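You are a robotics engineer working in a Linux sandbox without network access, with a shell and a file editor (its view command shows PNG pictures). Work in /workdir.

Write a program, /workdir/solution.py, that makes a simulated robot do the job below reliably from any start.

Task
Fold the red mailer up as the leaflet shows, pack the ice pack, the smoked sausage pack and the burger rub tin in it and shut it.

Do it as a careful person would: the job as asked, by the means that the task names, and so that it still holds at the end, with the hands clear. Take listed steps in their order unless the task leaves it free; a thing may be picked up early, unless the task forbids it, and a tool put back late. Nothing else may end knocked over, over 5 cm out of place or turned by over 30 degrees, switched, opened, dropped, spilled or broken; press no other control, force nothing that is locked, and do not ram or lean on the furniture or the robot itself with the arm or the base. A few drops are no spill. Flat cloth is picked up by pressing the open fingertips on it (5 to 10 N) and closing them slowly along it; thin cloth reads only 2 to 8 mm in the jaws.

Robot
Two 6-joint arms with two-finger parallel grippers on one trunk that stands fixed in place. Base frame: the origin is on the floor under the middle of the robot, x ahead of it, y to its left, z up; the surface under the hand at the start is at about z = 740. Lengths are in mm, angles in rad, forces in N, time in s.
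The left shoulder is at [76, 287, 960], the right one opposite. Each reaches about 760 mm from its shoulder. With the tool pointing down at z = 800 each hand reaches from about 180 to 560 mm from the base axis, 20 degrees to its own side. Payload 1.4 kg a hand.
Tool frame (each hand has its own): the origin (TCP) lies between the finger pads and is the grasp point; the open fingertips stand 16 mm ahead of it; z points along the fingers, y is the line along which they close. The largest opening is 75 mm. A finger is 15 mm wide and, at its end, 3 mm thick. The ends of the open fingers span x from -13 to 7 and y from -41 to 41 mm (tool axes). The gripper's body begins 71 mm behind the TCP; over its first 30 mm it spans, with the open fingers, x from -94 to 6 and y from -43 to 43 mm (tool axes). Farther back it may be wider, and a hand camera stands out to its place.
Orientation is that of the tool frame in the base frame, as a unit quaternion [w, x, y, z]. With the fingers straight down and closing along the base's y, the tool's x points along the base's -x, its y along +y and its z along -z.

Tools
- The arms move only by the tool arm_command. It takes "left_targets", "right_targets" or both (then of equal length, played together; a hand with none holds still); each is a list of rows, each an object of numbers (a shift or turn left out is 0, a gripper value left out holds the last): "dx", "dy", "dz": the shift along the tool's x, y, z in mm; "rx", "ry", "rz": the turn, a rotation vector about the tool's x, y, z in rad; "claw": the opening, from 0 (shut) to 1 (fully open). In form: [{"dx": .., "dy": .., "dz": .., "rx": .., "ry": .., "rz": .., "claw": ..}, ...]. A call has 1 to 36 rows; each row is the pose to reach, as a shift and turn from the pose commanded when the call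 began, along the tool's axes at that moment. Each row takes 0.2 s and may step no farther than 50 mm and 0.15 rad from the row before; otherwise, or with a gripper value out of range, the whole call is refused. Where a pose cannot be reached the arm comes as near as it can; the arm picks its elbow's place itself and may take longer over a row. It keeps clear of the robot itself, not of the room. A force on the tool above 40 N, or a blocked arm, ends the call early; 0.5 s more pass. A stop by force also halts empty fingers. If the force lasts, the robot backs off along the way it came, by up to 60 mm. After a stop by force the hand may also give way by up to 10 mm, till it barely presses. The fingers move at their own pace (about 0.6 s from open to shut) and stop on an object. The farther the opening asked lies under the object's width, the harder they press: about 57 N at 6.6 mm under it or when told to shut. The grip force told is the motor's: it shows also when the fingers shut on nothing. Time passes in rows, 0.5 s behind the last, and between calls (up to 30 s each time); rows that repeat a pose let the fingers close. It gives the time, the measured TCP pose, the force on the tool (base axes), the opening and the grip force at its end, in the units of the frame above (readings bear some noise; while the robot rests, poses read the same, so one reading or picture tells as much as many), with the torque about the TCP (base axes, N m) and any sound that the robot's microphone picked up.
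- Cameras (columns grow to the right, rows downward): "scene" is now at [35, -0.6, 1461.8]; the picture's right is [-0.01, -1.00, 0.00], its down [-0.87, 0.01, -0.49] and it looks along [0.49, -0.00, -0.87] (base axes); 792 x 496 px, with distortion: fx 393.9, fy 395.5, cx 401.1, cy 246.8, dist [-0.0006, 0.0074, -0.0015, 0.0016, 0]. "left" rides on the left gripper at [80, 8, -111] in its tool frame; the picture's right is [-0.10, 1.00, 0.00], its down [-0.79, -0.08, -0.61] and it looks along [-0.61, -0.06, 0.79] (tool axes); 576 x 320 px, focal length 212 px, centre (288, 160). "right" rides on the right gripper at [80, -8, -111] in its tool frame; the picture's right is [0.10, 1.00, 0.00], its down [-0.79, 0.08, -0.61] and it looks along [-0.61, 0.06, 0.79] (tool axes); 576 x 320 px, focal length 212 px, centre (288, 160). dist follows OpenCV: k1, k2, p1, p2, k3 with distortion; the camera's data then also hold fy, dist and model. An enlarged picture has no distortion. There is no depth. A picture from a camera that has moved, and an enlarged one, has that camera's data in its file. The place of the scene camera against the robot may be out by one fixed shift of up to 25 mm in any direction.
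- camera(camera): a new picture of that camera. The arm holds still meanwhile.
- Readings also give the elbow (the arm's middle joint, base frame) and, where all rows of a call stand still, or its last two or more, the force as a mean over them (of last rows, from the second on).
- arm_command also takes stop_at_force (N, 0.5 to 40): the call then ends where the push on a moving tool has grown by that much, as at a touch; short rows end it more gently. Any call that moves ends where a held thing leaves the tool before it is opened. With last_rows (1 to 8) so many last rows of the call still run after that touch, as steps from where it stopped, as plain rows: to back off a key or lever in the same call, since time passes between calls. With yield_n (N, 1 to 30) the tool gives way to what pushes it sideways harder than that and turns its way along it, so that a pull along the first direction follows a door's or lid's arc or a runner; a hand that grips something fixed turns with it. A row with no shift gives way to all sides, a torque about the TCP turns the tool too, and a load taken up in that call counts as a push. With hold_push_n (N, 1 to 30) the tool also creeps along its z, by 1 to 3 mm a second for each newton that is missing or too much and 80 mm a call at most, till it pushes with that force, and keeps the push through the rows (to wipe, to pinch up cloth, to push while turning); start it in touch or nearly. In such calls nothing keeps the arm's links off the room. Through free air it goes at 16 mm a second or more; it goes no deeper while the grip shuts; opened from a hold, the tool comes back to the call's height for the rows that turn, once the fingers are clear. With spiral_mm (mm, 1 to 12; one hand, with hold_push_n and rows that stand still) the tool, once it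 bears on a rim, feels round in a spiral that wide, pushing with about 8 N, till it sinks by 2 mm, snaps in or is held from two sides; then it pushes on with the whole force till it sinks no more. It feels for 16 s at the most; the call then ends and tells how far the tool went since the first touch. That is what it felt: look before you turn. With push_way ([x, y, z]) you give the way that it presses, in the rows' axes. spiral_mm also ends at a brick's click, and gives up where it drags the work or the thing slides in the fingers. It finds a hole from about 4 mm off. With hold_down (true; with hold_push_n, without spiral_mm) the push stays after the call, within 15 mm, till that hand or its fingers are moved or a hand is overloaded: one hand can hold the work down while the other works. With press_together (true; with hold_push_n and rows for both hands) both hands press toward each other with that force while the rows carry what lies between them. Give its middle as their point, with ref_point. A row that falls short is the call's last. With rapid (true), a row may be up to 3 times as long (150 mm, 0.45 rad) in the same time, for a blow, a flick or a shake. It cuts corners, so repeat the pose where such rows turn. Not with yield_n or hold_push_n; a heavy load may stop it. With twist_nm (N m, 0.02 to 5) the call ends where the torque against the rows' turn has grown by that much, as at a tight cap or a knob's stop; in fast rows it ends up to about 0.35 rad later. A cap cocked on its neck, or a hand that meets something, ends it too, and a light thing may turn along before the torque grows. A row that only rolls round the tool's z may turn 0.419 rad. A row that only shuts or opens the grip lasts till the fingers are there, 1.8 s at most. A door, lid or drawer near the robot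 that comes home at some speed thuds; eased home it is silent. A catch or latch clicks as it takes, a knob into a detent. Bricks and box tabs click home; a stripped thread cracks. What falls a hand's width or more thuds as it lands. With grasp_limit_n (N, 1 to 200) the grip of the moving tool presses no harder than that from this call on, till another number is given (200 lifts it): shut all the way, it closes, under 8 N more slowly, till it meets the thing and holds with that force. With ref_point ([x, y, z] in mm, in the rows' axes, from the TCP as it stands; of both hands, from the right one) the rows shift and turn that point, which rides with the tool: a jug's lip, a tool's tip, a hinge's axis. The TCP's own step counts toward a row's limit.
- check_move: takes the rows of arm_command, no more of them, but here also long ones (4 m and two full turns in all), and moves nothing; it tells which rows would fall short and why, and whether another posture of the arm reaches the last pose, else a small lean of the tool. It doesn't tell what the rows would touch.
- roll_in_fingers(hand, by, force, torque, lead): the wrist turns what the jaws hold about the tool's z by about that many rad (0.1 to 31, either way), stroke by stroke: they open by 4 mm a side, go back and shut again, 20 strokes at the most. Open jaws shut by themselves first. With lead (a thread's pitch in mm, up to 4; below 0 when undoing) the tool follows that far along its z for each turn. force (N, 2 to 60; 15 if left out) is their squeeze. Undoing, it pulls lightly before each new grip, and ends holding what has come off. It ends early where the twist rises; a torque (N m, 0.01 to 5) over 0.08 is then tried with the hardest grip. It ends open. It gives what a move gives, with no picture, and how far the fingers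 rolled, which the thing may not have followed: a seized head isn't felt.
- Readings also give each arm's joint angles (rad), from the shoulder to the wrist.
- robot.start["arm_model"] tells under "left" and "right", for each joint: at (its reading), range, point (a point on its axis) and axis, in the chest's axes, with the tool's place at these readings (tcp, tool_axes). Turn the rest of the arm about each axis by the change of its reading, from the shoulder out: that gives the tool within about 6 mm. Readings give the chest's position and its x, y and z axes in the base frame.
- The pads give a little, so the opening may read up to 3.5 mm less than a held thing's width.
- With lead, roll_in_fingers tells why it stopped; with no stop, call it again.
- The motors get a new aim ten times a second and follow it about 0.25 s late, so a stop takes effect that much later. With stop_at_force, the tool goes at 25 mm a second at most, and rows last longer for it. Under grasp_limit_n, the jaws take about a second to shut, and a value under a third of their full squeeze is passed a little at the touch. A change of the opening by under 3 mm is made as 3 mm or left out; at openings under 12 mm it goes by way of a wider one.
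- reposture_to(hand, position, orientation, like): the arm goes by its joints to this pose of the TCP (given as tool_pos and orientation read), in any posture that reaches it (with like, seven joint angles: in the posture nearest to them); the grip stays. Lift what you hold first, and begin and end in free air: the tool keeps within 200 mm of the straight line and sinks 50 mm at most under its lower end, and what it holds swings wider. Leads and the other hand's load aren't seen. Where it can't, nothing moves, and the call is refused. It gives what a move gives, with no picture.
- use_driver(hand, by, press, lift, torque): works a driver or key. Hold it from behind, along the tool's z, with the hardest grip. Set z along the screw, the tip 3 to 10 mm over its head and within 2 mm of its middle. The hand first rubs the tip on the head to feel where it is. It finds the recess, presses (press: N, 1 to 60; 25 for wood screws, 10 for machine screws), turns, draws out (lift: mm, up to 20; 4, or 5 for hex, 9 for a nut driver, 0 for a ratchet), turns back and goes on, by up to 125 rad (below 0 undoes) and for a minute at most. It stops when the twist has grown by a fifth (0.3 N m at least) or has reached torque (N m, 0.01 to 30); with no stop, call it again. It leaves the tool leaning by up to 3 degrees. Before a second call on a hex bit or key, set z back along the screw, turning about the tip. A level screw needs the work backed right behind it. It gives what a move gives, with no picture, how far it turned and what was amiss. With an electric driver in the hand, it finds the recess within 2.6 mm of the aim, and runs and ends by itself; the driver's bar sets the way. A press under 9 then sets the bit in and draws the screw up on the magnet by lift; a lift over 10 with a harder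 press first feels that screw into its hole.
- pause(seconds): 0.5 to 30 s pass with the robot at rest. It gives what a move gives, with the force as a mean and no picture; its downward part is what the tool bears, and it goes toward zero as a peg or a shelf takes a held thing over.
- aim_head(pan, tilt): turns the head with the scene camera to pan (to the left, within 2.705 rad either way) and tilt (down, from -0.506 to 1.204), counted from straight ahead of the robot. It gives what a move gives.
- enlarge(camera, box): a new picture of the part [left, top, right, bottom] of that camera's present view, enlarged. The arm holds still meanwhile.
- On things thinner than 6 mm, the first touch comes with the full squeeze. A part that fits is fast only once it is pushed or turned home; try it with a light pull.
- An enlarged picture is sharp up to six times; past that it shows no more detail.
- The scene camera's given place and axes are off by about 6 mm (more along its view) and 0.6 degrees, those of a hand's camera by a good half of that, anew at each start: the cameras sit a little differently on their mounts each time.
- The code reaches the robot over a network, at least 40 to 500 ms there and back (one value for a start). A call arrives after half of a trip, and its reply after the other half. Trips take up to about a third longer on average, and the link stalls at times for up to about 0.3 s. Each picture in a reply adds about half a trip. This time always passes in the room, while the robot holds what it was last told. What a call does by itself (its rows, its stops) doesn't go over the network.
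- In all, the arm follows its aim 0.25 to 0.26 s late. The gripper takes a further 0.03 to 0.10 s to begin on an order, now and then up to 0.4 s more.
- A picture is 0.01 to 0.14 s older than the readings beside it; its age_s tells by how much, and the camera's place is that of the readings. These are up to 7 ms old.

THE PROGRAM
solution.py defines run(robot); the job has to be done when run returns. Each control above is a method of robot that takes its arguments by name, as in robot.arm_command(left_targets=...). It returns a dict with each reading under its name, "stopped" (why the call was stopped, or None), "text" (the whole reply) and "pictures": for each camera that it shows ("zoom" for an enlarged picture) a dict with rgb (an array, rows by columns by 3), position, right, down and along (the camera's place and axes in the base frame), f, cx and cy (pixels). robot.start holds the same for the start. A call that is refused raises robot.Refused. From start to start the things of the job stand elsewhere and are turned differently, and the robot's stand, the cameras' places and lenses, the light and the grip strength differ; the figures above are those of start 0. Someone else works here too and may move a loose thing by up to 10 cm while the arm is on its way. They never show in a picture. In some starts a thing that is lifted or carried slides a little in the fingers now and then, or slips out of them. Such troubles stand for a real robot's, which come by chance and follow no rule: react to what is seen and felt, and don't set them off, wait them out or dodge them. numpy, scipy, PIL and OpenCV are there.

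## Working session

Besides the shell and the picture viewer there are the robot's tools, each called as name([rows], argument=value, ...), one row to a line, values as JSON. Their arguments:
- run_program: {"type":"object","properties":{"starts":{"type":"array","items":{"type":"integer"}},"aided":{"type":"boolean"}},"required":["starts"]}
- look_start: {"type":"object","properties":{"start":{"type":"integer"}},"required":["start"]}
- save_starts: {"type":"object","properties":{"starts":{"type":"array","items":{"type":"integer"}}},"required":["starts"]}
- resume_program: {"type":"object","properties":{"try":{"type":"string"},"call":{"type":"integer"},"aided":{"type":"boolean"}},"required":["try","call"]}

Start 0 reads:
clock: 0.0
left_tool_pos: [249.5, 110.6, 1020.9]
left_orientation: [-0.003, -0.001, 1.0, -0.002]
left_wrist_force: [0.2, 0.6, 0.4]
left_torque: [-0.01, 0.0, -0.01]
left_grip_width: 75.0
left_grasp_force: 0.1
left_joint angles: [0.679, 0.12, 0.0, 1.534, 1.487, 1.564, 0.679]
left_elbow: [99.8, 266.9, 1221.9]
right_tool_pos: [256.4, -91.1, 1009.0]
right_orientation: [-0.002, -0.002, 1.0, 0.002]
right_wrist_force: [0.8, 0.6, -0.1]
right_torque: [0.0, 0.02, -0.01]
right_grip_width: 75.0
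right_grasp_force: 0.0
right_joint angles: [0.712, 0.183, 0.0, 1.511, 1.449, 1.566, 0.71]
right_elbow: [111.9, -255.9, 1220.1]
chest position: [-0.1, 0.1, 959.9]
chest axes: [[1.0, 0.0004, 0.0], [-0.0004, 1.0, 0.0], [0.0, 0.0, 1.0]]
head pan, tilt: [-0.007, 1.059]
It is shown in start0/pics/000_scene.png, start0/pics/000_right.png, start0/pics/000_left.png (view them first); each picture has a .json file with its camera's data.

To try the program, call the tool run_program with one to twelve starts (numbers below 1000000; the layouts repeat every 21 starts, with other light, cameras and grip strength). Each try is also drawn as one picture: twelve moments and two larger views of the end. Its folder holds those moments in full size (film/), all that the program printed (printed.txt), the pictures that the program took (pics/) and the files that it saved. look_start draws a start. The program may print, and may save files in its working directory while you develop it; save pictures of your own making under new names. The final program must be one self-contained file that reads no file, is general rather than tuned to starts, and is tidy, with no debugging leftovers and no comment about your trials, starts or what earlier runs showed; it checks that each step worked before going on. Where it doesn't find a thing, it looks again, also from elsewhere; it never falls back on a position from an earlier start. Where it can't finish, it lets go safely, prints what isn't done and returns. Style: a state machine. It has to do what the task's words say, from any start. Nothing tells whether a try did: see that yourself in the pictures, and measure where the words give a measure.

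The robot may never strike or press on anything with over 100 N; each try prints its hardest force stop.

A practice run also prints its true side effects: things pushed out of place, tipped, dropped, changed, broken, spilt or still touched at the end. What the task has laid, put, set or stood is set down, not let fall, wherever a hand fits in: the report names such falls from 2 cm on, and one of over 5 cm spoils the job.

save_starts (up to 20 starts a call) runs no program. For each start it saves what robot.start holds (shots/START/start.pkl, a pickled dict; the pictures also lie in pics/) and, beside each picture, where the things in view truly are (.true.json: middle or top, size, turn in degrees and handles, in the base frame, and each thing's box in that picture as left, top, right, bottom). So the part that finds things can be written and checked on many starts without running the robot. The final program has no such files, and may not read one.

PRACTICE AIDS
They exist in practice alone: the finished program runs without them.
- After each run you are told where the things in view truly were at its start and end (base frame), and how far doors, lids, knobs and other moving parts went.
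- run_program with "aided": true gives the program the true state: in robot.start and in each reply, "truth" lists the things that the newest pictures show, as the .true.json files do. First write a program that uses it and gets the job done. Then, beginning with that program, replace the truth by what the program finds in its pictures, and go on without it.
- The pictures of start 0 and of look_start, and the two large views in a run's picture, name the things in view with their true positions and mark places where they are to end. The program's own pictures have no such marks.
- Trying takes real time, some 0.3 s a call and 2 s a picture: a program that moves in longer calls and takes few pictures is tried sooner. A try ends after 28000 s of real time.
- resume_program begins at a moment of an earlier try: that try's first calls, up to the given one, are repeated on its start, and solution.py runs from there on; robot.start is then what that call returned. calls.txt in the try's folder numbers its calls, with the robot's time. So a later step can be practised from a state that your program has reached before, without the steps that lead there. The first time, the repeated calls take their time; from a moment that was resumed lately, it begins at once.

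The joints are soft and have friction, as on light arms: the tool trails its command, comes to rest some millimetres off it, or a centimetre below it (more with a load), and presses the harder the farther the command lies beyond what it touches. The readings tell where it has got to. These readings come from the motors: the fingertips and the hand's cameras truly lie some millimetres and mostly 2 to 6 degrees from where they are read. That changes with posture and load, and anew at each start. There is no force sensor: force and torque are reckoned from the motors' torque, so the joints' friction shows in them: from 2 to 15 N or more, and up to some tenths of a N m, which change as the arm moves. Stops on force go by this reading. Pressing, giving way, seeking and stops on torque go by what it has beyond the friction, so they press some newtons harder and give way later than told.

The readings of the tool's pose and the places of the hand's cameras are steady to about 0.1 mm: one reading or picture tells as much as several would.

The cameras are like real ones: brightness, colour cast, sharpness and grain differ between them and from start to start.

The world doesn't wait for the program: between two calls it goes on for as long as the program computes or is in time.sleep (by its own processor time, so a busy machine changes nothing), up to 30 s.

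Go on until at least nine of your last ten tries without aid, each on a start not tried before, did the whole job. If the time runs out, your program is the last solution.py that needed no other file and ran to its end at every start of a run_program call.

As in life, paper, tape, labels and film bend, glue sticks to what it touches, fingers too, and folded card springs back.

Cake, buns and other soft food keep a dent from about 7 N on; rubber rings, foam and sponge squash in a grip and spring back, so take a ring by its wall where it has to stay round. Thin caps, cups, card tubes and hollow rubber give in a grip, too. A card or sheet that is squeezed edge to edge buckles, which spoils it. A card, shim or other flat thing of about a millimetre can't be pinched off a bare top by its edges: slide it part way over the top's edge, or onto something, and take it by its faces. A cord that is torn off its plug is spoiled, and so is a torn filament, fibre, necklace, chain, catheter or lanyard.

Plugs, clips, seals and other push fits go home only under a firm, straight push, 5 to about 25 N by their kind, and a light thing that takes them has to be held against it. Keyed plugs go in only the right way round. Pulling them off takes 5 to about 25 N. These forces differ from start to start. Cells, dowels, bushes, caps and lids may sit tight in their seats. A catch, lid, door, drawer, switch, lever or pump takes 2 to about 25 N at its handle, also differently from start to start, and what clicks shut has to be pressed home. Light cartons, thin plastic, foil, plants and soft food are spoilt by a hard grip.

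```bash
cd /workdir; ls -laR . | head -50; cat start0/pics/*.json; nproc; free -g; python3 -V
```

```text
.:
total 16
drwxr-xr-x  4 agent agent 4096 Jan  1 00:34 .
drwxr-xr-x 22 root  root  4096 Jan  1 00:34 ..
drwxr-xr-x  2 agent agent 4096 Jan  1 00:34 pics
drwxr-xr-x  3 agent agent 4096 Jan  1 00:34 start0

./pics:
total 8
drwxr-xr-x 2 agent agent 4096 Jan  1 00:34 .
drwxr-xr-x 4 agent agent 4096 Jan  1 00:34 ..

./start0:
total 12
drwxr-xr-x 3 agent agent 4096 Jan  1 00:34 .
drwxr-xr-x 4 agent agent 4096 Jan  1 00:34 ..
drwxr-xr-x 2 agent agent 4096 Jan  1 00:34 pics

./start0/pics:
total 1044
drwxr-xr-x 2 agent agent   4096 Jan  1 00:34 .
drwxr-xr-x 3 agent agent   4096 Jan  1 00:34 ..
-rw-r--r-- 1 agent agent    196 Jan  1  1970 000_left.json
-rw-r--r-- 1 agent agent 260934 Jan  1  1970 000_left.png
-rw-r--r-- 1 agent agent    195 Jan  1  1970 000_right.json
-rw-r--r-- 1 agent agent 259597 Jan  1  1970 000_right.png
-rw-r--r-- 1 agent agent    269 Jan  1  1970 000_scene.json
-rw-r--r-- 1 agent agent 521421 Jan  1  1970 000_scene.png
{"position": [169.4, 119.6, 1132.0], "right": [0.0958, 0.9954, -0.0042], "down": [0.791, -0.0737, 0.6074], "along": [0.6043, -0.0616, -0.7944], "f": 212.3, "cx": 288.0, "cy": 160.0, "age_s": 0.03}{"position": [176.0, -100.1, 1118.5], "right": [-0.1009, 0.9948, 0.0045], "down": [0.7894, 0.0773, 0.609], "along": [0.6055, 0.065, -0.7932], "f": 212.3, "cx": 288.0, "cy": 160.0, "age_s": 0.035}{"position": [35.0, -0.6, 1461.8], "right": [-0.0065, -1.0, 0.0], "down": [-0.872, 0.0057, -0.4895], "along": [0.4894, -0.0032, -0.872], "f": 393.9, "cx": 401.1, "cy": 246.8, "fy": 395.5, "dist": [-0.0006, 0.0074, -0.0015, 0.0016, 0], "model": "radial", "age_s": 0.018}2
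               total        used        free      shared  buff/cache   available
Mem:               3           0           3           0           0           3
Swap:              0           0           0
Python 3.13.15
```

View /workdir/start0/pics/000_scene.png

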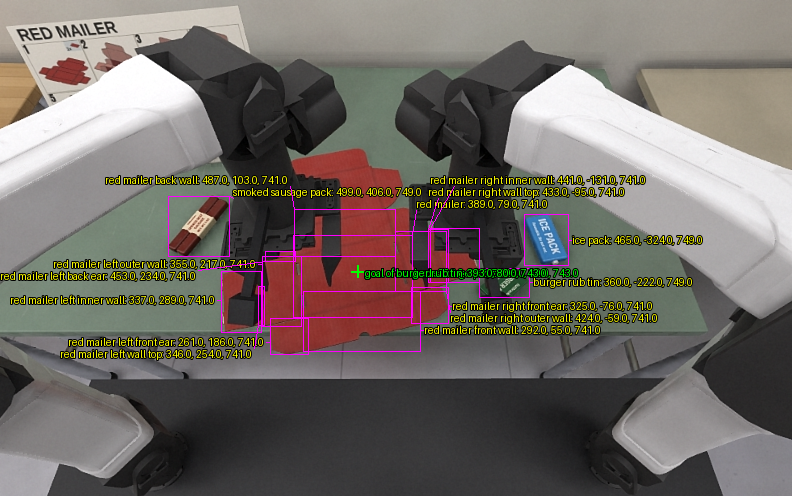

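View /workdir/start0/pics/000_right.png

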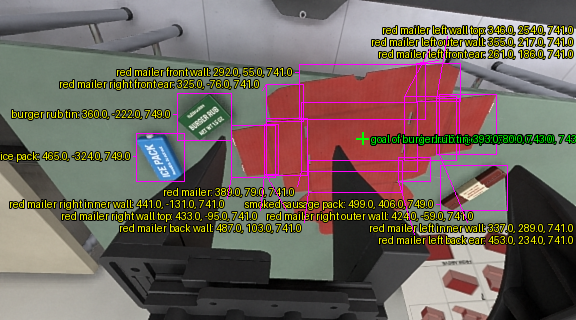

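View /workdir/start0/pics/000_left.png

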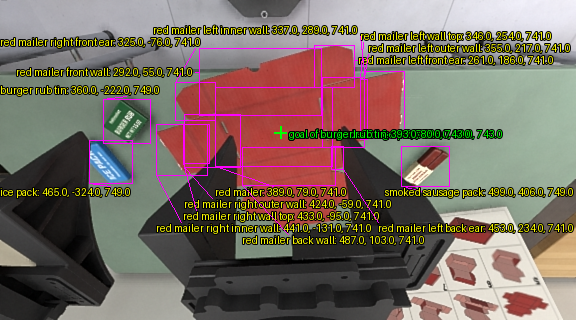

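save_starts(starts=[0,1,2,3,4,5,6,7,8,9,10,11,12,13,14,15,16,17,18,19])

```text
shots/0: start.pkl, pics/000_scene.true.json, pics/000_right.true.json, pics/000_left.true.json
shots/1: start.pkl, pics/000_scene.true.json, pics/000_right.true.json, pics/000_left.true.json
shots/2: start.pkl, pics/000_scene.true.json, pics/000_right.true.json, pics/000_left.true.json
shots/3: start.pkl, pics/000_scene.true.json, pics/000_right.true.json, pics/000_left.true.json
shots/4: start.pkl, pics/000_scene.true.json, pics/000_right.true.json, pics/000_left.true.json
shots/5: start.pkl, pics/000_scene.true.json, pics/000_right.true.json, pics/000_left.true.json
shots/6: start.pkl, pics/000_scene.true.json, pics/000_right.true.json, pics/000_left.true.json
shots/7: start.pkl, pics/000_scene.true.json, pics/000_right.true.json, pics/000_left.true.json
shots/8: start.pkl, pics/000_scene.true.json, pics/000_right.true.json, pics/000_left.true.json
shots/9: start.pkl, pics/000_scene.true.json, pics/000_right.true.json, pics/000_left.true.json
shots/10: start.pkl, pics/000_scene.true.json, pics/000_right.true.json, pics/000_left.true.json
shots/11: start.pkl, pics/000_scene.true.json, pics/000_right.true.json, pics/000_left.true.json
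shots/12: start.pkl, pics/000_scene.true.json, pics/000_right.true.json, pics/000_left.true.json
shots/13: start.pkl, pics/000_scene.true.json, pics/000_right.true.json, pics/000_left.true.json
shots/14: start.pkl, pics/000_scene.true.json, pics/000_right.true.json, pics/000_left.true.json
shots/15: start.pkl, pics/000_scene.true.json, pics/000_right.true.json, pics/000_left.true.json
shots/16: start.pkl, pics/000_scene.true.json, pics/000_right.true.json, pics/000_left.true.json
shots/17: start.pkl, pics/000_scene.true.json, pics/000_right.true.json, pics/000_left.true.json
shots/18: start.pkl, pics/000_scene.true.json, pics/000_right.true.json, pics/000_left.true.json
shots/19: start.pkl, pics/000_scene.true.json, pics/000_right.true.json, pics/000_left.true.json
```

```bash
cd /workdir; ls shots shots/0 shots/0/pics; cat shots/0/pics/*scene.true.json; pip list 2>/dev/null
```

```text
shots:
0
1
10
11
12
13
14
15
16
17
18
19
2
3
4
5
6
7
8
9

shots/0:
pics
start.pkl

shots/0/pics:
000_left.json
000_left.png
000_left.true.json
000_right.json
000_right.png
000_right.true.json
000_scene.json
000_scene.png
000_scene.true.json
{"time_s": 0.0, "things": [{"name": "red mailer", "centre": [389.0, 79.0, 741.0], "size": [216.0, 133.0, 3.0], "yaw": -76.0, "tilt": 0, "foot_top_z": [740.0, 743.0], "box": [293, 235, 412, 317]}, {"name": "ice pack", "centre": [465.0, -324.0, 749.0], "size": [115.0, 55.0, 18.0], "yaw": -169.0, "tilt": 0, "foot_top_z": [740.0, 758.0], "box": [524, 214, 568, 265]}, {"name": "red mailer inside", "top": [393.0, 80.0, 743.0], "size": [172.0, 106.0], "yaw": -76.0}, {"name": "smoked sausage pack", "centre": [499.0, 406.0, 749.0], "size": [145.0, 45.0, 18.0], "yaw": -25.0, "tilt": 0, "foot_top_z": [740.0, 758.0], "box": [168, 196, 229, 256]}, {"name": "burger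 rub tin", "centre": [360.0, -222.0, 749.0], "size": [85.0, 54.0, 18.0], "yaw": 131.0, "tilt": 0, "foot_top_z": [740.0, 758.0], "box": [479, 268, 529, 297]}, {"name": "red mailer right front ear", "centre": [325.0, -76.0, 741.0], "handles": [[335.0, -99.0, 741.0]], "moves": "turns", "axis": [-0.97, -0.24, 0.0], "pivot": [316.0, -47.0, 741.0], "now": -0.0, "shut_open": [90.0, 0.0], "box": [411, 287, 448, 323]}, {"name": "red mailer front wall", "centre": [292.0, 55.0, 741.0], "moves": "turns", "axis": [-0.24, 0.97, 0.0], "pivot": [325.0, 63.0, 741.0], "now": 0.0, "shut_open": [90.0, 0.0], "box": [303, 291, 420, 351]}, {"name": "red mailer left front ear", "centre": [261.0, 186.0, 741.0], "handles": [[259.0, 211.0, 741.0]], "moves": "turns", "axis": [0.97, 0.24, 0.0], "pivot": [266.0, 157.0, 741.0], "now": -0.0, "shut_open": [90.0, 0.0], "box": [270, 318, 308, 354]}, {"name": "red mailer right outer wall", "centre": [424.0, -59.0, 741.0], "moves": "turns", "axis": [-0.97, -0.24, 0.0], "pivot": [415.0, -26.0, 741.0], "now": 0.0, "shut_open": [90.0, 0.0], "box": [395, 231, 446, 291]}, {"name": "red mailer left outer wall", "centre": [355.0, 217.0, 741.0], "moves": "turns", "axis": [0.97, 0.24, 0.0], "pivot": [363.0, 184.0, 741.0], "now": 0.0, "shut_open": [90.0, 0.0], "box": [262, 256, 301, 326]}, {"name": "red mailer right wall top", "centre": [433.0, -95.0, 741.0], "moves": "turns", "axis": [-0.97, -0.24, 0.0], "pivot": [432.0, -92.0, 741.0], "now": 0.0, "shut_open": [90.0, 0.0], "box": [428, 229, 448, 282]}, {"name": "red mailer right inner wall", "centre": [441.0, -131.0, 741.0], "handles": [[448.0, -156.0, 741.0]], "moves": "turns", "axis": [-0.97, -0.24, 0.0], "pivot": [433.0, -99.0, 741.0], "now": 0.0, "shut_open": [90.0, 0.0], "box": [430, 228, 479, 282]}, {"name": "red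 mailer left wall top", "centre": [346.0, 254.0, 741.0], "moves": "turns", "axis": [0.97, 0.24, 0.0], "pivot": [347.0, 250.0, 741.0], "now": 0.0, "shut_open": [90.0, 0.0], "box": [258, 286, 264, 325]}, {"name": "red mailer left inner wall", "centre": [337.0, 289.0, 741.0], "handles": [[331.0, 314.0, 741.0]], "moves": "turns", "axis": [0.97, 0.24, 0.0], "pivot": [345.0, 257.0, 741.0], "now": 0.0, "shut_open": [90.0, 0.0], "box": [221, 271, 261, 332]}, {"name": "red mailer back wall", "centre": [487.0, 103.0, 741.0], "moves": "turns", "axis": [0.24, -0.97, 0.0], "pivot": [454.0, 95.0, 741.0], "now": -0.0, "shut_open": [90.0, 0.0], "box": [294, 209, 395, 256]}, {"name": "red mailer left back ear", "centre": [453.0, 234.0, 741.0], "handles": [[443.0, 257.0, 741.0]], "moves": "turns", "axis": [0.97, 0.24, 0.0], "pivot": [462.0, 205.0, 741.0], "now": 0.0, "shut_open": [90.0, 0.0], "box": [265, 251, 295, 261]}]}
```

```bash
cd /workdir; cat > /tmp/a.py <<'E'
import pickle, json, glob, numpy as np
s=pickle.load(open('shots/0/start.pkl','rb'))
for k,v in s.items():
    if k=='pictures':
        for c,p in v.items(): print(c,{a:(b if a!='rgb' else b.shape) for a,b in p.items()})
    else: print(k,v)
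for i in range(20):
    T={}
    for f in glob.glob(f'shots/{i}/pics/*.true.json'):
        for t in json.load(open(f))['things']: T[t['name']]=t
    print(i,[(n[:14],t['centre'],t['size'],t['yaw']) for n,t in T.items() if 'centre' in t and 'size' in t])
names=set()
for i in range(20):
    for f in glob.glob(f'shots/{i}/pics/*.true.json'):
        for t in json.load(open(f))['things']: names.add(t['name'])
print(names)
E
python3 /tmp/a.py; python3 -c "import cv2, scipy, numpy; print(cv2.__version__, scipy.__version__, numpy.__version__)"; python3 -c "import matplotlib"; python3 -c "import mujoco"; which gcc g++
```

```text
stopped None
text clock: 0.0
left_tool_pos: [249.5, 110.6, 1020.9]
left_orientation: [-0.003, -0.001, 1.0, -0.002]
left_wrist_force: [0.2, 0.6, 0.4]
left_torque: [-0.01, 0.0, -0.01]
left_grip_width: 75.0
left_grasp_force: 0.1
left_joint angles: [0.679, 0.12, 0.0, 1.534, 1.487, 1.564, 0.679]
left_elbow: [99.8, 266.9, 1221.9]
right_tool_pos: [256.4, -91.1, 1009.0]
right_orientation: [-0.002, -0.002, 1.0, 0.002]
right_wrist_force: [0.8, 0.6, -0.1]
right_torque: [0.0, 0.02, -0.01]
right_grip_width: 75.0
right_grasp_force: 0.0
right_joint angles: [0.712, 0.183, 0.0, 1.511, 1.449, 1.566, 0.71]
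right_elbow: [111.9, -255.9, 1220.1]
chest position: [-0.1, 0.1, 959.9]
chest axes: [[1.0, 0.0004, 0.0], [-0.0004, 1.0, 0.0], [0.0, 0.0, 1.0]]
head pan, tilt: [-0.007, 1.059]
clock 0.0
left_tool_pos [249.5, 110.6, 1020.9]
left_orientation [-0.003, -0.001, 1.0, -0.002]
left_wrist_force [0.2, 0.6, 0.4]
left_torque [-0.01, 0.0, -0.01]
left_grip_width 75.0
left_grasp_force 0.1
left_joint angles [0.679, 0.12, 0.0, 1.534, 1.487, 1.564, 0.679]
left_elbow [99.8, 266.9, 1221.9]
right_tool_pos [256.4, -91.1, 1009.0]
right_orientation [-0.002, -0.002, 1.0, 0.002]
right_wrist_force [0.8, 0.6, -0.1]
right_torque [0.0, 0.02, -0.01]
right_grip_width 75.0
right_grasp_force 0.0
right_joint angles [0.712, 0.183, 0.0, 1.511, 1.449, 1.566, 0.71]
right_elbow [111.9, -255.9, 1220.1]
chest position [-0.1, 0.1, 959.9]
chest axes [[1.0, 0.0004, 0.0], [-0.0004, 1.0, 0.0], [0.0, 0.0, 1.0]]
head pan, tilt [-0.007, 1.059]
scene {'position': array([ 3.5000e+01, -6.0000e-01,  1.4618e+03]), 'right': array([-0.0065, -1.    ,  0.    ]), 'down': array([-0.872 ,  0.0057, -0.4895]), 'along': array([ 0.4894, -0.0032, -0.872 ]), 'f': 393.9, 'cx': 401.1, 'cy': 246.8, 'fy': 395.5, 'dist': array([-0.0006,  0.0074, -0.0015,  0.0016,  0.    ]), 'model': 'radial', 'age_s': 0.018, 'rgb': (496, 792, 3)}
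right {'position': array([ 176. , -100.1, 1118.5]), 'right': array([-0.1009,  0.9948,  0.0045]), 'down': array([0.7894, 0.0773, 0.609 ]), 'along': array([ 0.6055,  0.065 , -0.7932]), 'f': 212.3, 'cx': 288.0, 'cy': 160.0, 'age_s': 0.035, 'rgb': (320, 576, 3)}
left {'position': array([ 169.4,  119.6, 1132. ]), 'right': array([ 0.0958,  0.9954, -0.0042]), 'down': array([ 0.791 , -0.0737,  0.6074]), 'along': array([ 0.6043, -0.0616, -0.7944]), 'f': 212.3, 'cx': 288.0, 'cy': 160.0, 'age_s': 0.03, 'rgb': (320, 576, 3)}
arm_model {'left': {'at': [0.67806, 0.1213, 0.0, 1.53484, 1.48789, 1.56434, 0.67911], 'range': [[-2.58309, 3.01942], [-1.53589, 2.05949], [0.0, 0.0], [0.03491, 3.05433], [-1.53589, 1.53589], [0.03491, 3.10669], [-2.05949, 2.05949]], 'point': [[60.0, 300.0, -40.9], [75.6, 287.4, 0.0], [75.6, 287.4, 0.0], [100.4, 267.4, 262.1], [294.5, 111.1, 301.0], [325.1, 86.4, 226.9], [294.2, 111.1, 191.7]], 'axis': [[0.0, 0.0, -1.0], [0.6273, 0.7787, 0.0], [0.0, 0.0, 0.0], [0.6273, 0.7787, 0.0], [0.6273, 0.7787, 0.0], [0.7787, -0.6273, -0.0023], [0.0058, 0.0036, 1.0]], 'slides': [False, False, False, False, False, False, False], 'tcp': [249.4, 110.5, 60.9], 'tool_axes': [[-1.0, -0.001, 0.0058], [-0.0011, 1.0, -0.0036], [-0.0058, -0.0036, -1.0]]}, 'right': {'at': [0.71227, 0.18256, 0.0, 1.51111, 1.44775, 1.56521, 0.70983], 'range': [[-2.58309, 3.01942], [-1.53589, 2.05949], [0.0, 0.0], [0.03491, 3.05433], [-1.53589, 1.53589], [0.03491, 3.10669], [-2.05949, 2.05949]], 'point': [[60.0, -300.0, -40.9], [75.1, -286.9, 0.0], [75.1, -286.9, 0.0], [111.4, -255.6, 259.6], [301.0, -91.8, 289.1], [330.9, -66.0, 215.1], [300.9, -91.7, 179.8]], 'axis': [[0.0, 0.0, 1.0], [-0.6536, 0.7569, 0.0], [0.0, 0.0, 0.0], [-0.6536, 0.7569, 0.0], [-0.6536, 0.7569, 0.0], [-0.7569, -0.6536, -0.0001], [-0.0036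, 0.0043, -1.0]], 'slides': [False, False, False, False, False, False, False], 'tcp': [256.4, -91.3, 49.0], 'tool_axes': [[-1.0, -0.0025, 0.0036], [-0.0025, 1.0, 0.0043], [-0.0036, 0.0043, -1.0]]}}
0 [('red mailer', [389.0, 79.0, 741.0], [216.0, 133.0, 3.0], -76.0), ('ice pack', [465.0, -324.0, 749.0], [115.0, 55.0, 18.0], -169.0), ('smoked sausage', [499.0, 406.0, 749.0], [145.0, 45.0, 18.0], -25.0), ('burger rub tin', [360.0, -222.0, 749.0], [85.0, 54.0, 18.0], 131.0)]
1 [('red mailer', [455.0, -21.0, 741.0], [216.0, 133.0, 3.0], -142.0), ('ice pack', [525.0, -356.0, 749.0], [115.0, 55.0, 18.0], 113.0), ('smoked sausage', [434.0, 336.0, 749.0], [145.0, 45.0, 18.0], -175.0), ('burger rub tin', [376.0, -396.0, 749.0], [85.0, 54.0, 18.0], -42.0)]
2 [('red mailer', [369.0, -1.0, 741.0], [216.0, 133.0, 3.0], -90.0), ('ice pack', [520.0, -239.0, 749.0], [115.0, 55.0, 18.0], 18.0), ('smoked sausage', [484.0, 511.0, 749.0], [145.0, 45.0, 18.0], -82.0), ('burger rub tin', [242.0, -207.0, 749.0], [85.0, 54.0, 18.0], -26.0)]
3 [('red mailer', [285.0, -121.0, 741.0], [216.0, 133.0, 3.0], -73.0), ('ice pack', [461.0, -546.0, 749.0], [115.0, 55.0, 18.0], 50.0), ('smoked sausage', [372.0, 247.0, 749.0], [145.0, 45.0, 18.0], 142.0), ('burger rub tin', [575.0, -335.0, 749.0], [85.0, 54.0, 18.0], 138.0)]
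4 [('red mailer', [381.0, 6.0, 741.0], [216.0, 133.0, 3.0], -69.0), ('ice pack', [626.0, -225.0, 749.0], [115.0, 55.0, 18.0], 151.0), ('smoked sausage', [299.0, 380.0, 749.0], [145.0, 45.0, 18.0], 117.0), ('burger rub tin', [391.0, -455.0, 749.0], [85.0, 54.0, 18.0], -142.0)]
5 [('red mailer', [392.0, 21.0, 741.0], [216.0, 133.0, 3.0], -81.0), ('ice pack', [523.0, -243.0, 749.0], [115.0, 55.0, 18.0], 84.0), ('smoked sausage', [309.0, 390.0, 749.0], [145.0, 45.0, 18.0], 0.0), ('burger rub tin', [394.0, -354.0, 749.0], [85.0, 54.0, 18.0], -58.0)]
6 [('red mailer', [393.0, 57.0, 741.0], [216.0, 133.0, 3.0], -93.0), ('ice pack', [406.0, -319.0, 749.0], [115.0, 55.0, 18.0], 164.0), ('smoked sausage', [303.0, 396.0, 749.0], [145.0, 45.0, 18.0], 46.0), ('burger rub tin', [539.0, -229.0, 749.0], [85.0, 54.0, 18.0], 97.0)]
7 [('red mailer', [395.0, 51.0, 741.0], [216.0, 133.0, 3.0], -86.0), ('ice pack', [435.0, -265.0, 749.0], [115.0, 55.0, 18.0], 174.0), ('smoked sausage', [345.0, 481.0, 749.0], [145.0, 45.0, 18.0], 136.0), ('burger rub tin', [295.0, -374.0, 749.0], [85.0, 54.0, 18.0], 124.0)]
8 [('red mailer', [308.0, 8.0, 741.0], [216.0, 133.0, 3.0], -82.0), ('ice pack', [498.0, -438.0, 749.0], [115.0, 55.0, 18.0], 142.0), ('smoked sausage', [370.0, 338.0, 749.0], [145.0, 45.0, 18.0], 155.0), ('burger rub tin', [463.0, -264.0, 749.0], [85.0, 54.0, 18.0], -174.0)]
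9 [('red mailer', [401.0, -52.0, 741.0], [216.0, 133.0, 3.0], -78.0), ('ice pack', [543.0, -312.0, 749.0], [115.0, 55.0, 18.0], 66.0), ('smoked sausage', [549.0, 313.0, 749.0], [145.0, 45.0, 18.0], 5.0), ('burger rub tin', [308.0, -454.0, 749.0], [85.0, 54.0, 18.0], 105.0)]
10 [('red mailer', [329.0, -82.0, 741.0], [216.0, 133.0, 3.0], -89.0), ('ice pack', [650.0, -300.0, 749.0], [115.0, 55.0, 18.0], 130.0), ('smoked sausage', [461.0, 356.0, 749.0], [145.0, 45.0, 18.0], 138.0), ('burger rub tin', [326.0, -415.0, 749.0], [85.0, 54.0, 18.0], -67.0)]
11 [('red mailer', [384.0, -2.0, 741.0], [216.0, 133.0, 3.0], -78.0), ('ice pack', [530.0, -354.0, 749.0], [115.0, 55.0, 18.0], -103.0), ('smoked sausage', [536.0, 336.0, 749.0], [145.0, 45.0, 18.0], -41.0), ('burger rub tin', [406.0, -364.0, 749.0], [85.0, 54.0, 18.0], 103.0)]
12 [('red mailer', [326.0, 10.0, 741.0], [216.0, 133.0, 3.0], -94.0), ('ice pack', [519.0, -287.0, 749.0], [115.0, 55.0, 18.0], 68.0), ('smoked sausage', [313.0, 383.0, 749.0], [145.0, 45.0, 18.0], 164.0), ('burger rub tin', [344.0, -421.0, 749.0], [85.0, 54.0, 18.0], 120.0)]
13 [('red mailer', [410.0, -80.0, 741.0], [216.0, 133.0, 3.0], -82.0), ('ice pack', [637.0, -331.0, 749.0], [115.0, 55.0, 18.0], -68.0), ('smoked sausage', [450.0, 380.0, 749.0], [145.0, 45.0, 18.0], -35.0), ('burger rub tin', [344.0, -413.0, 749.0], [85.0, 54.0, 18.0], -50.0)]
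14 [('red mailer', [314.0, -102.0, 741.0], [216.0, 133.0, 3.0], -95.0), ('ice pack', [457.0, -376.0, 749.0], [115.0, 55.0, 18.0], 85.0), ('smoked sausage', [297.0, 343.0, 749.0], [145.0, 45.0, 18.0], 31.0), ('burger rub tin', [332.0, -420.0, 749.0], [85.0, 54.0, 18.0], 142.0)]
15 [('red mailer', [414.0, 20.0, 741.0], [216.0, 133.0, 3.0], -65.0), ('ice pack', [499.0, -280.0, 749.0], [115.0, 55.0, 18.0], 100.0), ('smoked sausage', [534.0, 371.0, 749.0], [145.0, 45.0, 18.0], 101.0), ('burger rub tin', [370.0, -284.0, 749.0], [85.0, 54.0, 18.0], -78.0)]
16 [('red mailer', [414.0, 54.0, 741.0], [216.0, 133.0, 3.0], -93.0), ('ice pack', [555.0, -271.0, 749.0], [115.0, 55.0, 18.0], 11.0), ('smoked sausage', [272.0, 424.0, 749.0], [145.0, 45.0, 18.0], -116.0), ('burger rub tin', [403.0, -375.0, 749.0], [85.0, 54.0, 18.0], 122.0)]
17 [('red mailer', [350.0, -140.0, 741.0], [216.0, 133.0, 3.0], -108.0), ('ice pack', [585.0, -406.0, 749.0], [115.0, 55.0, 18.0], 16.0), ('smoked sausage', [311.0, 207.0, 749.0], [145.0, 45.0, 18.0], -109.0), ('burger rub tin', [420.0, -456.0, 749.0], [85.0, 54.0, 18.0], -143.0)]
18 [('red mailer', [384.0, -9.0, 741.0], [216.0, 133.0, 3.0], -173.0), ('ice pack', [459.0, -394.0, 749.0], [115.0, 55.0, 18.0], 22.0), ('smoked sausage', [357.0, 254.0, 749.0], [145.0, 45.0, 18.0], -47.0), ('burger rub tin', [296.0, -414.0, 749.0], [85.0, 54.0, 18.0], 127.0)]
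19 [('red mailer', [401.0, 78.0, 741.0], [216.0, 133.0, 3.0], -88.0), ('ice pack', [600.0, -135.0, 749.0], [115.0, 55.0, 18.0], -133.0), ('smoked sausage', [529.0, 506.0, 749.0], [145.0, 45.0, 18.0], -21.0), ('burger rub tin', [353.0, -263.0, 749.0], [85.0, 54.0, 18.0], -138.0)]
{'red mailer left front ear', 'red mailer front wall', 'red mailer right lid wing', 'burger rub tin', 'red mailer left inner wall', 'ice pack', 'red mailer left back ear', 'red mailer back wall', 'red mailer lid', 'red mailer right front ear', 'red mailer left lid wing', 'red mailer inside', 'red mailer', 'red mailer right back ear', 'red mailer right wall top', 'red mailer right inner wall', 'red mailer left wall top', 'red mailer left outer wall', 'red mailer tuck flap', 'smoked sausage pack', 'red mailer right outer wall'}
4.12.0 1.16.1 2.3.5Traceback (most recent call last):
  File "<string>", line 1, in <module>
    import matplotlib
ModuleNotFoundError: No module named 'matplotlib'
which: no gcc in (/usr/local/sbin:/usr/local/bin:/usr/sbin:/usr/bin:/sbin:/bin)
which: no g++ in (/usr/local/sbin:/usr/local/bin:/usr/sbin:/usr/bin:/sbin:/bin)
```

```bash
cd /workdir; cat > /tmp/m.py <<'E'
from PIL import Image, ImageDraw
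import sys
for k in range(2):
    W=Image.new('RGB',(792*2,496*3))
    for j in range(6):
        i=[0,1,2,3,4,18,8,10,14,17,19,13][k*6+j]
        im=Image.open(f'shots/{i}/pics/000_scene.png').convert('RGB'); ImageDraw.Draw(im).text((5,480),str(i),fill='yellow')
        W.paste(im,((j%2)*792,(j//2)*496))
    W.save(f'/tmp/m{k}.png')
E
python3 /tmp/m.py
```

```text
(no output)
```

View /tmp/m0.png

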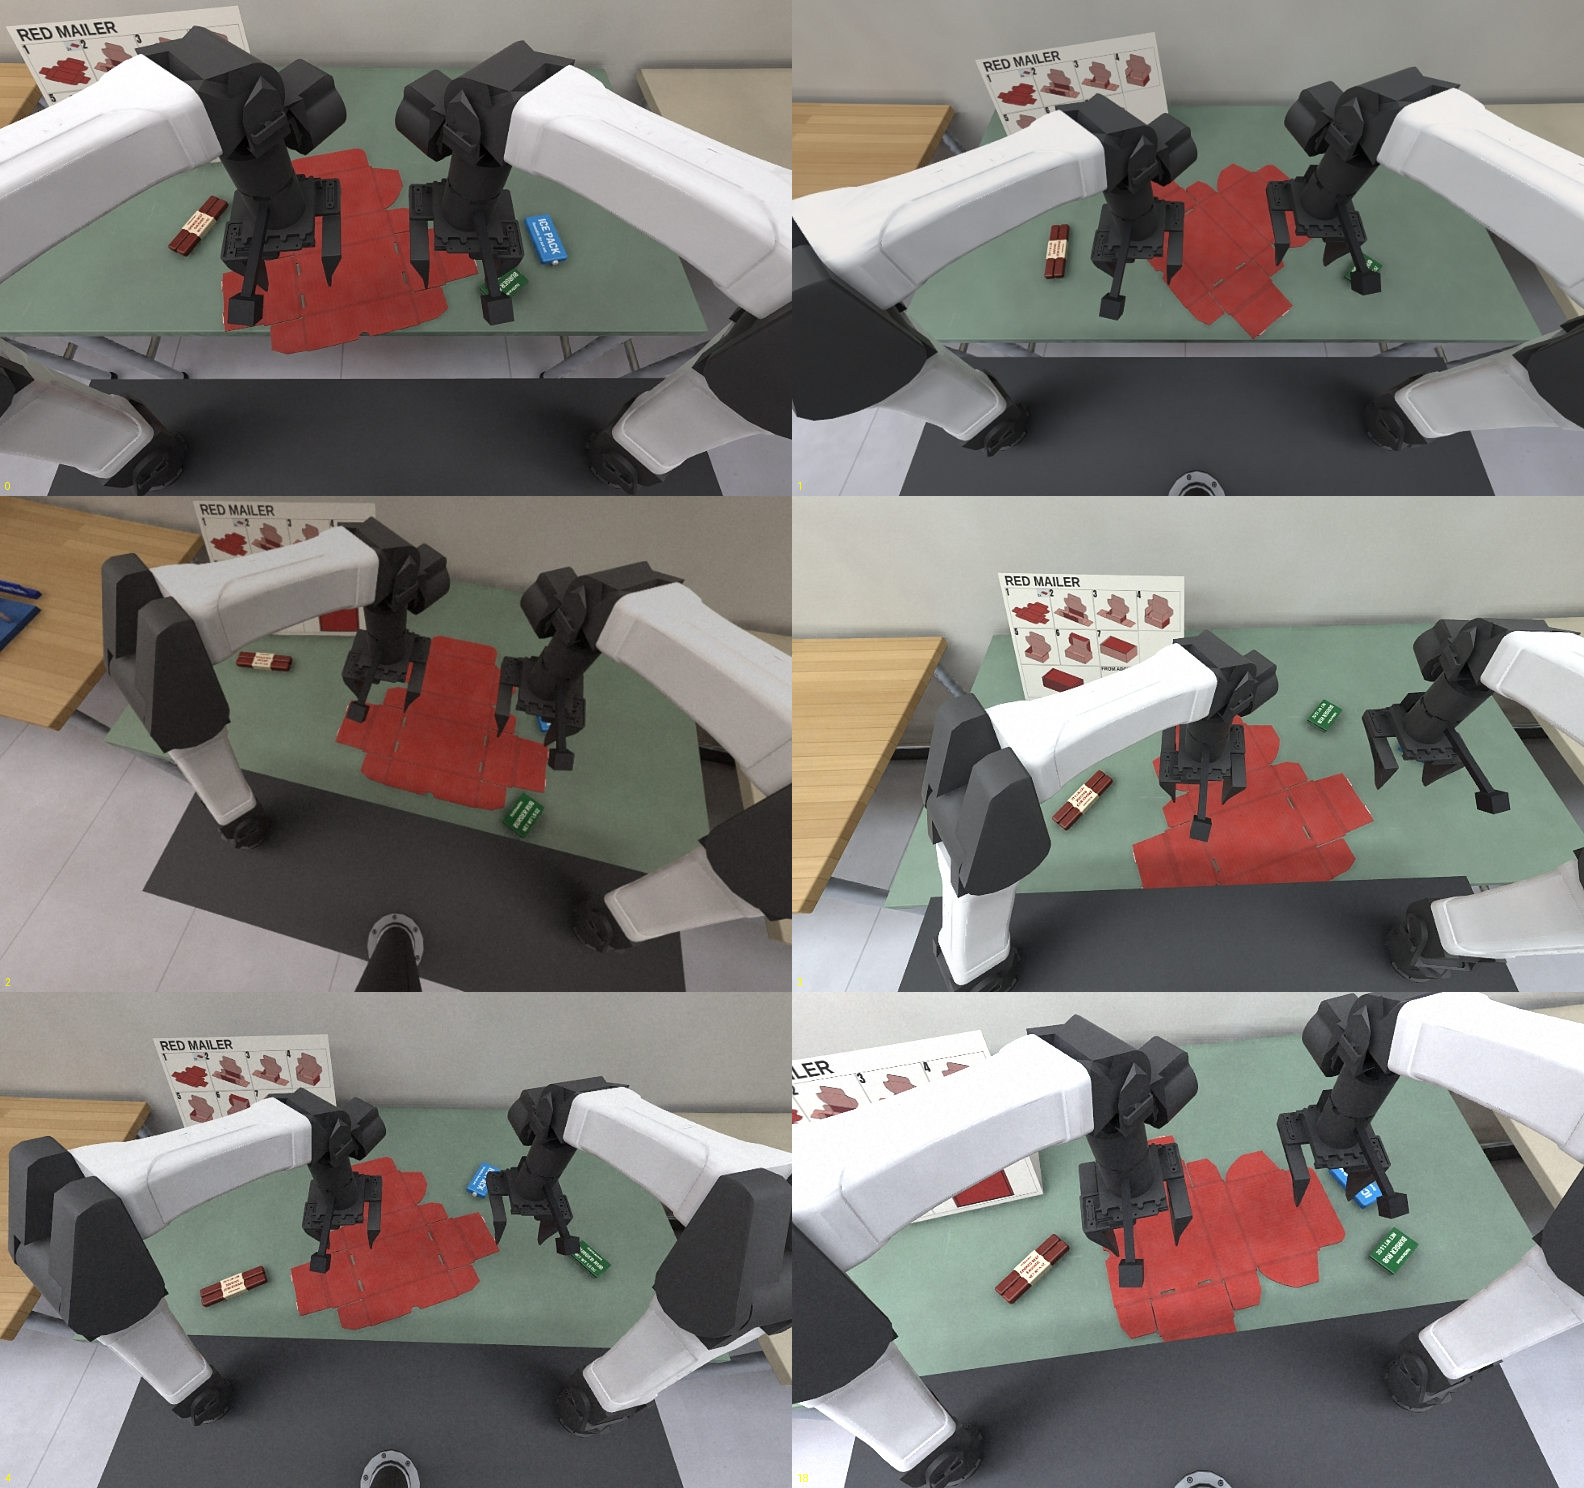

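View /tmp/m1.png

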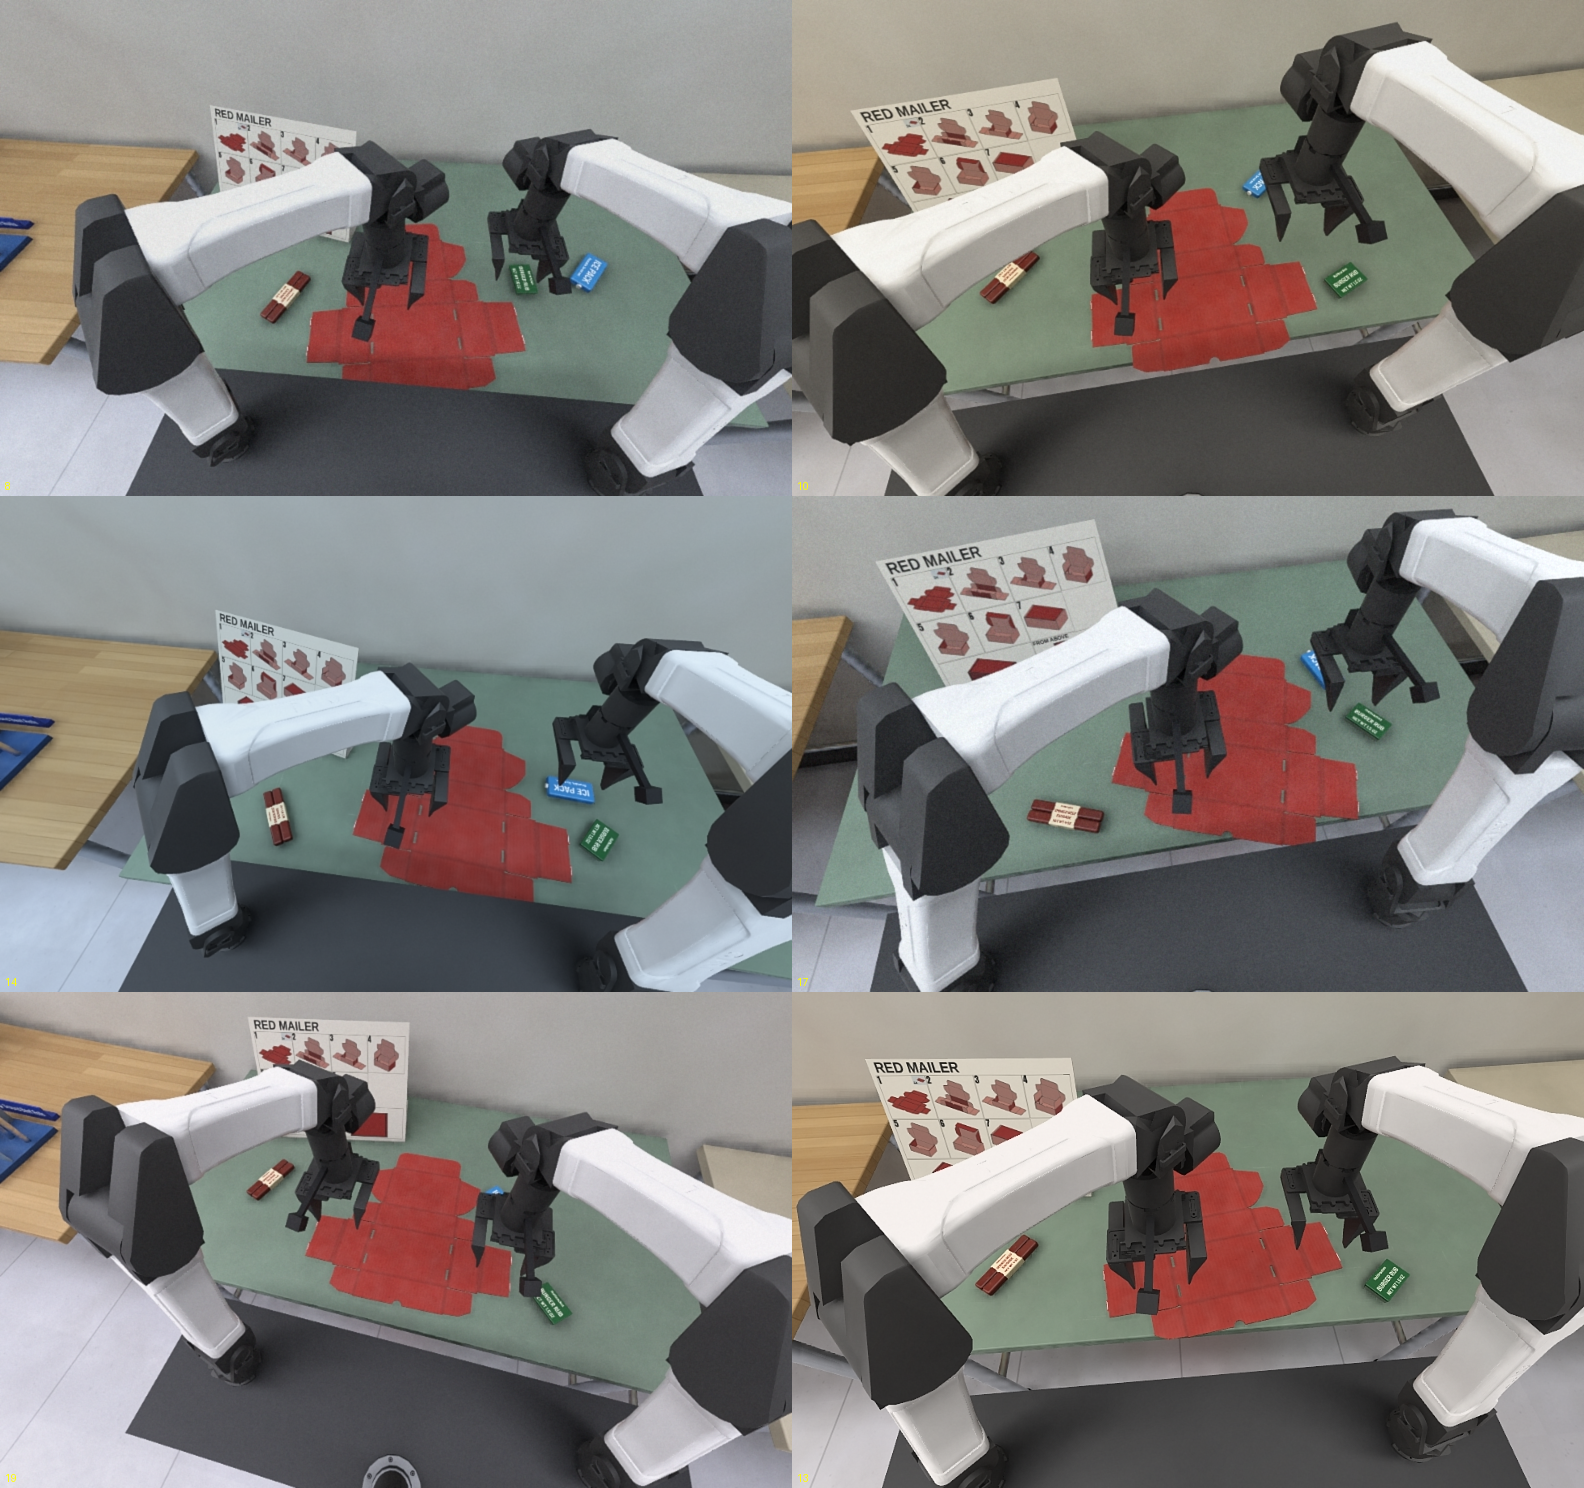

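```bash
cd /workdir; cat > solution.py <<'E'
import numpy as np, json, pickle
from scipy.spatial.transform import Rotation as Rot
def run(robot):
    s=robot.start
    rows_l=[dict(dy=40*(i+1), dx=0) for i in range(8)]
    rows_r=[dict(dy=-40*(i+1), dx=0) for i in range(8)]
    r=robot.arm_command(left_targets=rows_l,right_targets=rows_r)
    print(r['text']); print(r.keys(), r['pictures'].keys())
    r=robot.camera(camera='scene'); print(r['text'])
    json.dump(r['truth'],open('truth.json','w'))
    r=robot.enlarge(camera='scene',box=[200,130,500,370])
    print(r['text']); print({k:v for k,v in r['pictures']['zoom'].items() if k!='rgb'}, r['pictures']['zoom']['rgb'].shape)
    r=robot.aim_head(pan=0.45,tilt=0.75); print(r['text'])
    r=robot.camera(camera='scene')
    r=robot.enlarge(camera='scene',box=[260,120,530,320])
    print(r['text'])
E
```

```text
(no output)
```

run_program(starts=[0], aided=true)

```text
start 0: the program ran to its end; ended at 6 s after 6 calls; force stops 0; side effects: none; picture: runs/002_start0/film.png
truly, at the start (base frame, mm): red mailer middle [389.0, 79.0, 741.0], turned -76.0 degrees; ice pack middle [465.0, -324.0, 749.0], turned -169.0 degrees; red mailer inside top [393.0, 80.0, 743.0], turned -76.0 degrees; smoked sausage pack middle [499.0, 406.0, 749.0], turned -25.0 degrees; burger rub tin middle [360.0, -222.0, 749.0], turned 131.0 degrees; red mailer right front ear middle [325.0, -76.0, 741.0], turned to -0.0 degrees (shut 90.0, open 0.0); red mailer front wall middle [292.0, 55.0, 741.0], turned to 0.0 degrees (shut 90.0, open 0.0); red mailer left front ear middle [261.0, 186.0, 741.0], turned to -0.0 degrees (shut 90.0, open 0.0); red mailer right outer wall middle [424.0, -59.0, 741.0], turned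 to 0.0 degrees (shut 90.0, open 0.0); red mailer left outer wall middle [355.0, 217.0, 741.0], turned to 0.0 degrees (shut 90.0, open 0.0); red mailer right wall top middle [433.0, -95.0, 741.0], turned to 0.0 degrees (shut 90.0, open 0.0); red mailer right inner wall middle [441.0, -131.0, 741.0], turned to 0.0 degrees (shut 90.0, open 0.0); red mailer left wall top middle [346.0, 254.0, 741.0], turned to 0.0 degrees (shut 90.0, open 0.0); red mailer left inner wall middle [337.0, 289.0, 741.0], turned to 0.0 degrees (shut 90.0, open 0.0); red mailer back wall middle [487.0, 103.0, 741.0], turned to -0.0 degrees (shut 90.0, open 0.0); red mailer left back ear middle [453.0, 234.0, 741.0], turned to 0.0 degrees (shut 90.0, open 0.0)
truly, at the end (base frame, mm): red mailer middle [389.0, 79.0, 741.0], turned -76.0 degrees; ice pack middle [465.0, -324.0, 749.0], turned -169.0 degrees; red mailer inside top [393.0, 80.0, 743.0], turned -76.0 degrees; smoked sausage pack middle [499.0, 406.0, 749.0], turned -25.0 degrees; burger rub tin middle [360.0, -222.0, 749.0], turned 131.0 degrees; red mailer left inner wall middle [337.0, 289.0, 741.0], turned to 0.0 degrees (shut 90.0, open 0.0); red mailer left wall top middle [346.0, 254.0, 741.0], turned to 0.0 degrees (shut 90.0, open 0.0); red mailer left outer wall middle [355.0, 217.0, 741.0], turned to 0.0 degrees (shut 90.0, open 0.0); red mailer left front ear middle [261.0, 186.0, 741.0], turned to -0.0 degrees (shut 90.0, open 0.0); red mailer left back ear middle [453.0, 234.0, 741.0], turned to 0.0 degrees (shut 90.0, open 0.0); red mailer right inner wall middle [441.0, -131.0, 741.0], turned to 0.0 degrees (shut 90.0, open 0.0); red mailer right front ear middle [325.0, -76.0, 741.0], turned to -0.0 degrees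 (shut 90.0, open 0.0); red mailer right wall top middle [433.0, -95.0, 741.0], turned to 0.0 degrees (shut 90.0, open 0.0)
truly, parts that move: red mailer right front ear turns from 90 (shut) to 0 (open) degrees: -0 at the start, -0 to -0 on the way, -0 at the end; red mailer front wall turns from 90 (shut) to 0 (open) degrees: 0 at the start, 0 to 0 on the way, 0 at the end; red mailer left front ear turns from 90 (shut) to 0 (open) degrees: -0 at the start, -0 to -0 on the way, -0 at the end; red mailer right outer wall turns from 90 (shut) to 0 (open) degrees: 0 at the start, 0 to 0 on the way, 0 at the end; red mailer left outer wall turns from 90 (shut) to 0 (open) degrees: 0 at the start, 0 to 0 on the way, 0 at the end; red mailer right wall top turns from 90 (shut) to 0 (open) degrees: 0 at the start, 0 to 0 on the way, 0 at the end; red mailer right inner wall turns from 90 (shut) to 0 (open) degrees: 0 at the start, 0 to 0 on the way, 0 at the end; red mailer left wall top turns from 90 (shut) to 0 (open) degrees: 0 at the start, 0 to 0 on the way, 0 at the end
_pos: [244.4, 428.1, 1018.0]
left_orientation: [-0.004, -0.001, 1.0, -0.003]
left_wrist_force: [-0.1, -1.7, -1.4]
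left_torque: [0.04, -0.01, 0.06]
left_grip_width: 75.0
left_grasp_force: 0.0
left_joint angles: [-0.511, -0.021, 0.0, 1.696, 1.477, 1.569, -0.51]
left_elbow: [73.2, 307.1, 1223.9]
right_tool_pos: [255.0, -411.7, 1007.1]
right_orientation: [-0.006, 0.0, 1.0, -0.005]
right_wrist_force: [-3.4, 2.6, -2.4]
right_torque: [-0.09, 0.03, -0.06]
right_grip_width: 75.0
right_grasp_force: 0.0
right_joint angles: [-0.428, -0.021, 0.0, 1.74, 1.429, 1.585, -0.428]
right_elbow: [73.0, -305.9, 1223.8]
left joints allow a turn about the tool's z of: [1.571, -2.793]
right joints allow a turn about the tool's z of: [2.618, -1.571]
chest position: [-0.1, 0.1, 959.9]
chest axes: [[1.0, 0.0, 0.0], [0.0, 1.0, 0.0], [0.0, 0.0, 1.0]]
head pan, tilt: [-0.007, 1.059]
dict_keys(['stopped', 'text', 'clock', 'left_tool_pos', 'left_orientation', 'left_wrist_force', 'left_torque', 'left_grip_width', 'left_grasp_force', 'left_joint angles', 'left_elbow', 'right_tool_pos', 'right_orientation', 'right_wrist_force', 'right_torque', 'right_grip_width', 'right_grasp_force', 'right_joint angles', 'right_elbow', "left joints allow a turn about the tool's z of", "right joints allow a turn about the tool's z of", 'chest position', 'chest axes', 'head pan, tilt', 'truth', 'pictures']) dict_keys([])
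taken
2.08 times; it has an f, cx and cy of its own
{'position': array([ 3.5000e+01, -6.0000e-01,  1.4618e+03]), 'right': array([-0.0069, -1.    ,  0.    ]), 'down': array([-0.872 ,  0.006 , -0.4895]), 'along': array([ 0.4894, -0.0034, -0.872 ]), 'f': 819.8, 'cx': 503.0, 'cy': 241.7, 'age_s': 0.032} (498, 792, 3)
clock: 4.7
left_tool_pos: [244.7, 428.2, 1017.9]
left_orientation: [-0.004, -0.001, 1.0, -0.003]
left_wrist_force: [-0.6, -1.8, -1.4]
left_torque: [0.01, -0.01, 0.02]
left_grip_width: 75.0
left_grasp_force: 0.1
left_joint angles: [-0.511, -0.021, 0.0, 1.696, 1.475, 1.571, -0.51]
left_elbow: [73.2, 307.1, 1223.9]
right_tool_pos: [255.5, -411.3, 1007.1]
right_orientation: [-0.005, 0.0, 1.0, -0.004]
right_wrist_force: [0.1, 1.1, -1.4]
right_torque: [-0.07, 0.03, 0.0]
right_grip_width: 75.0
right_grasp_force: 0.1
right_joint angles: [-0.426, -0.021, 0.0, 1.74, 1.428, 1.583, -0.428]
right_elbow: [73.0, -305.9, 1223.8]
chest position: [-0.1, 0.1, 959.9]
chest axes: [[1.0, 0.0, 0.0], [0.0, 1.0, 0.0], [0.0, 0.0, 1.0]]
head pan, tilt: [0.45, 0.75]
2.50 times; it has an f, cx and cy of its own
```

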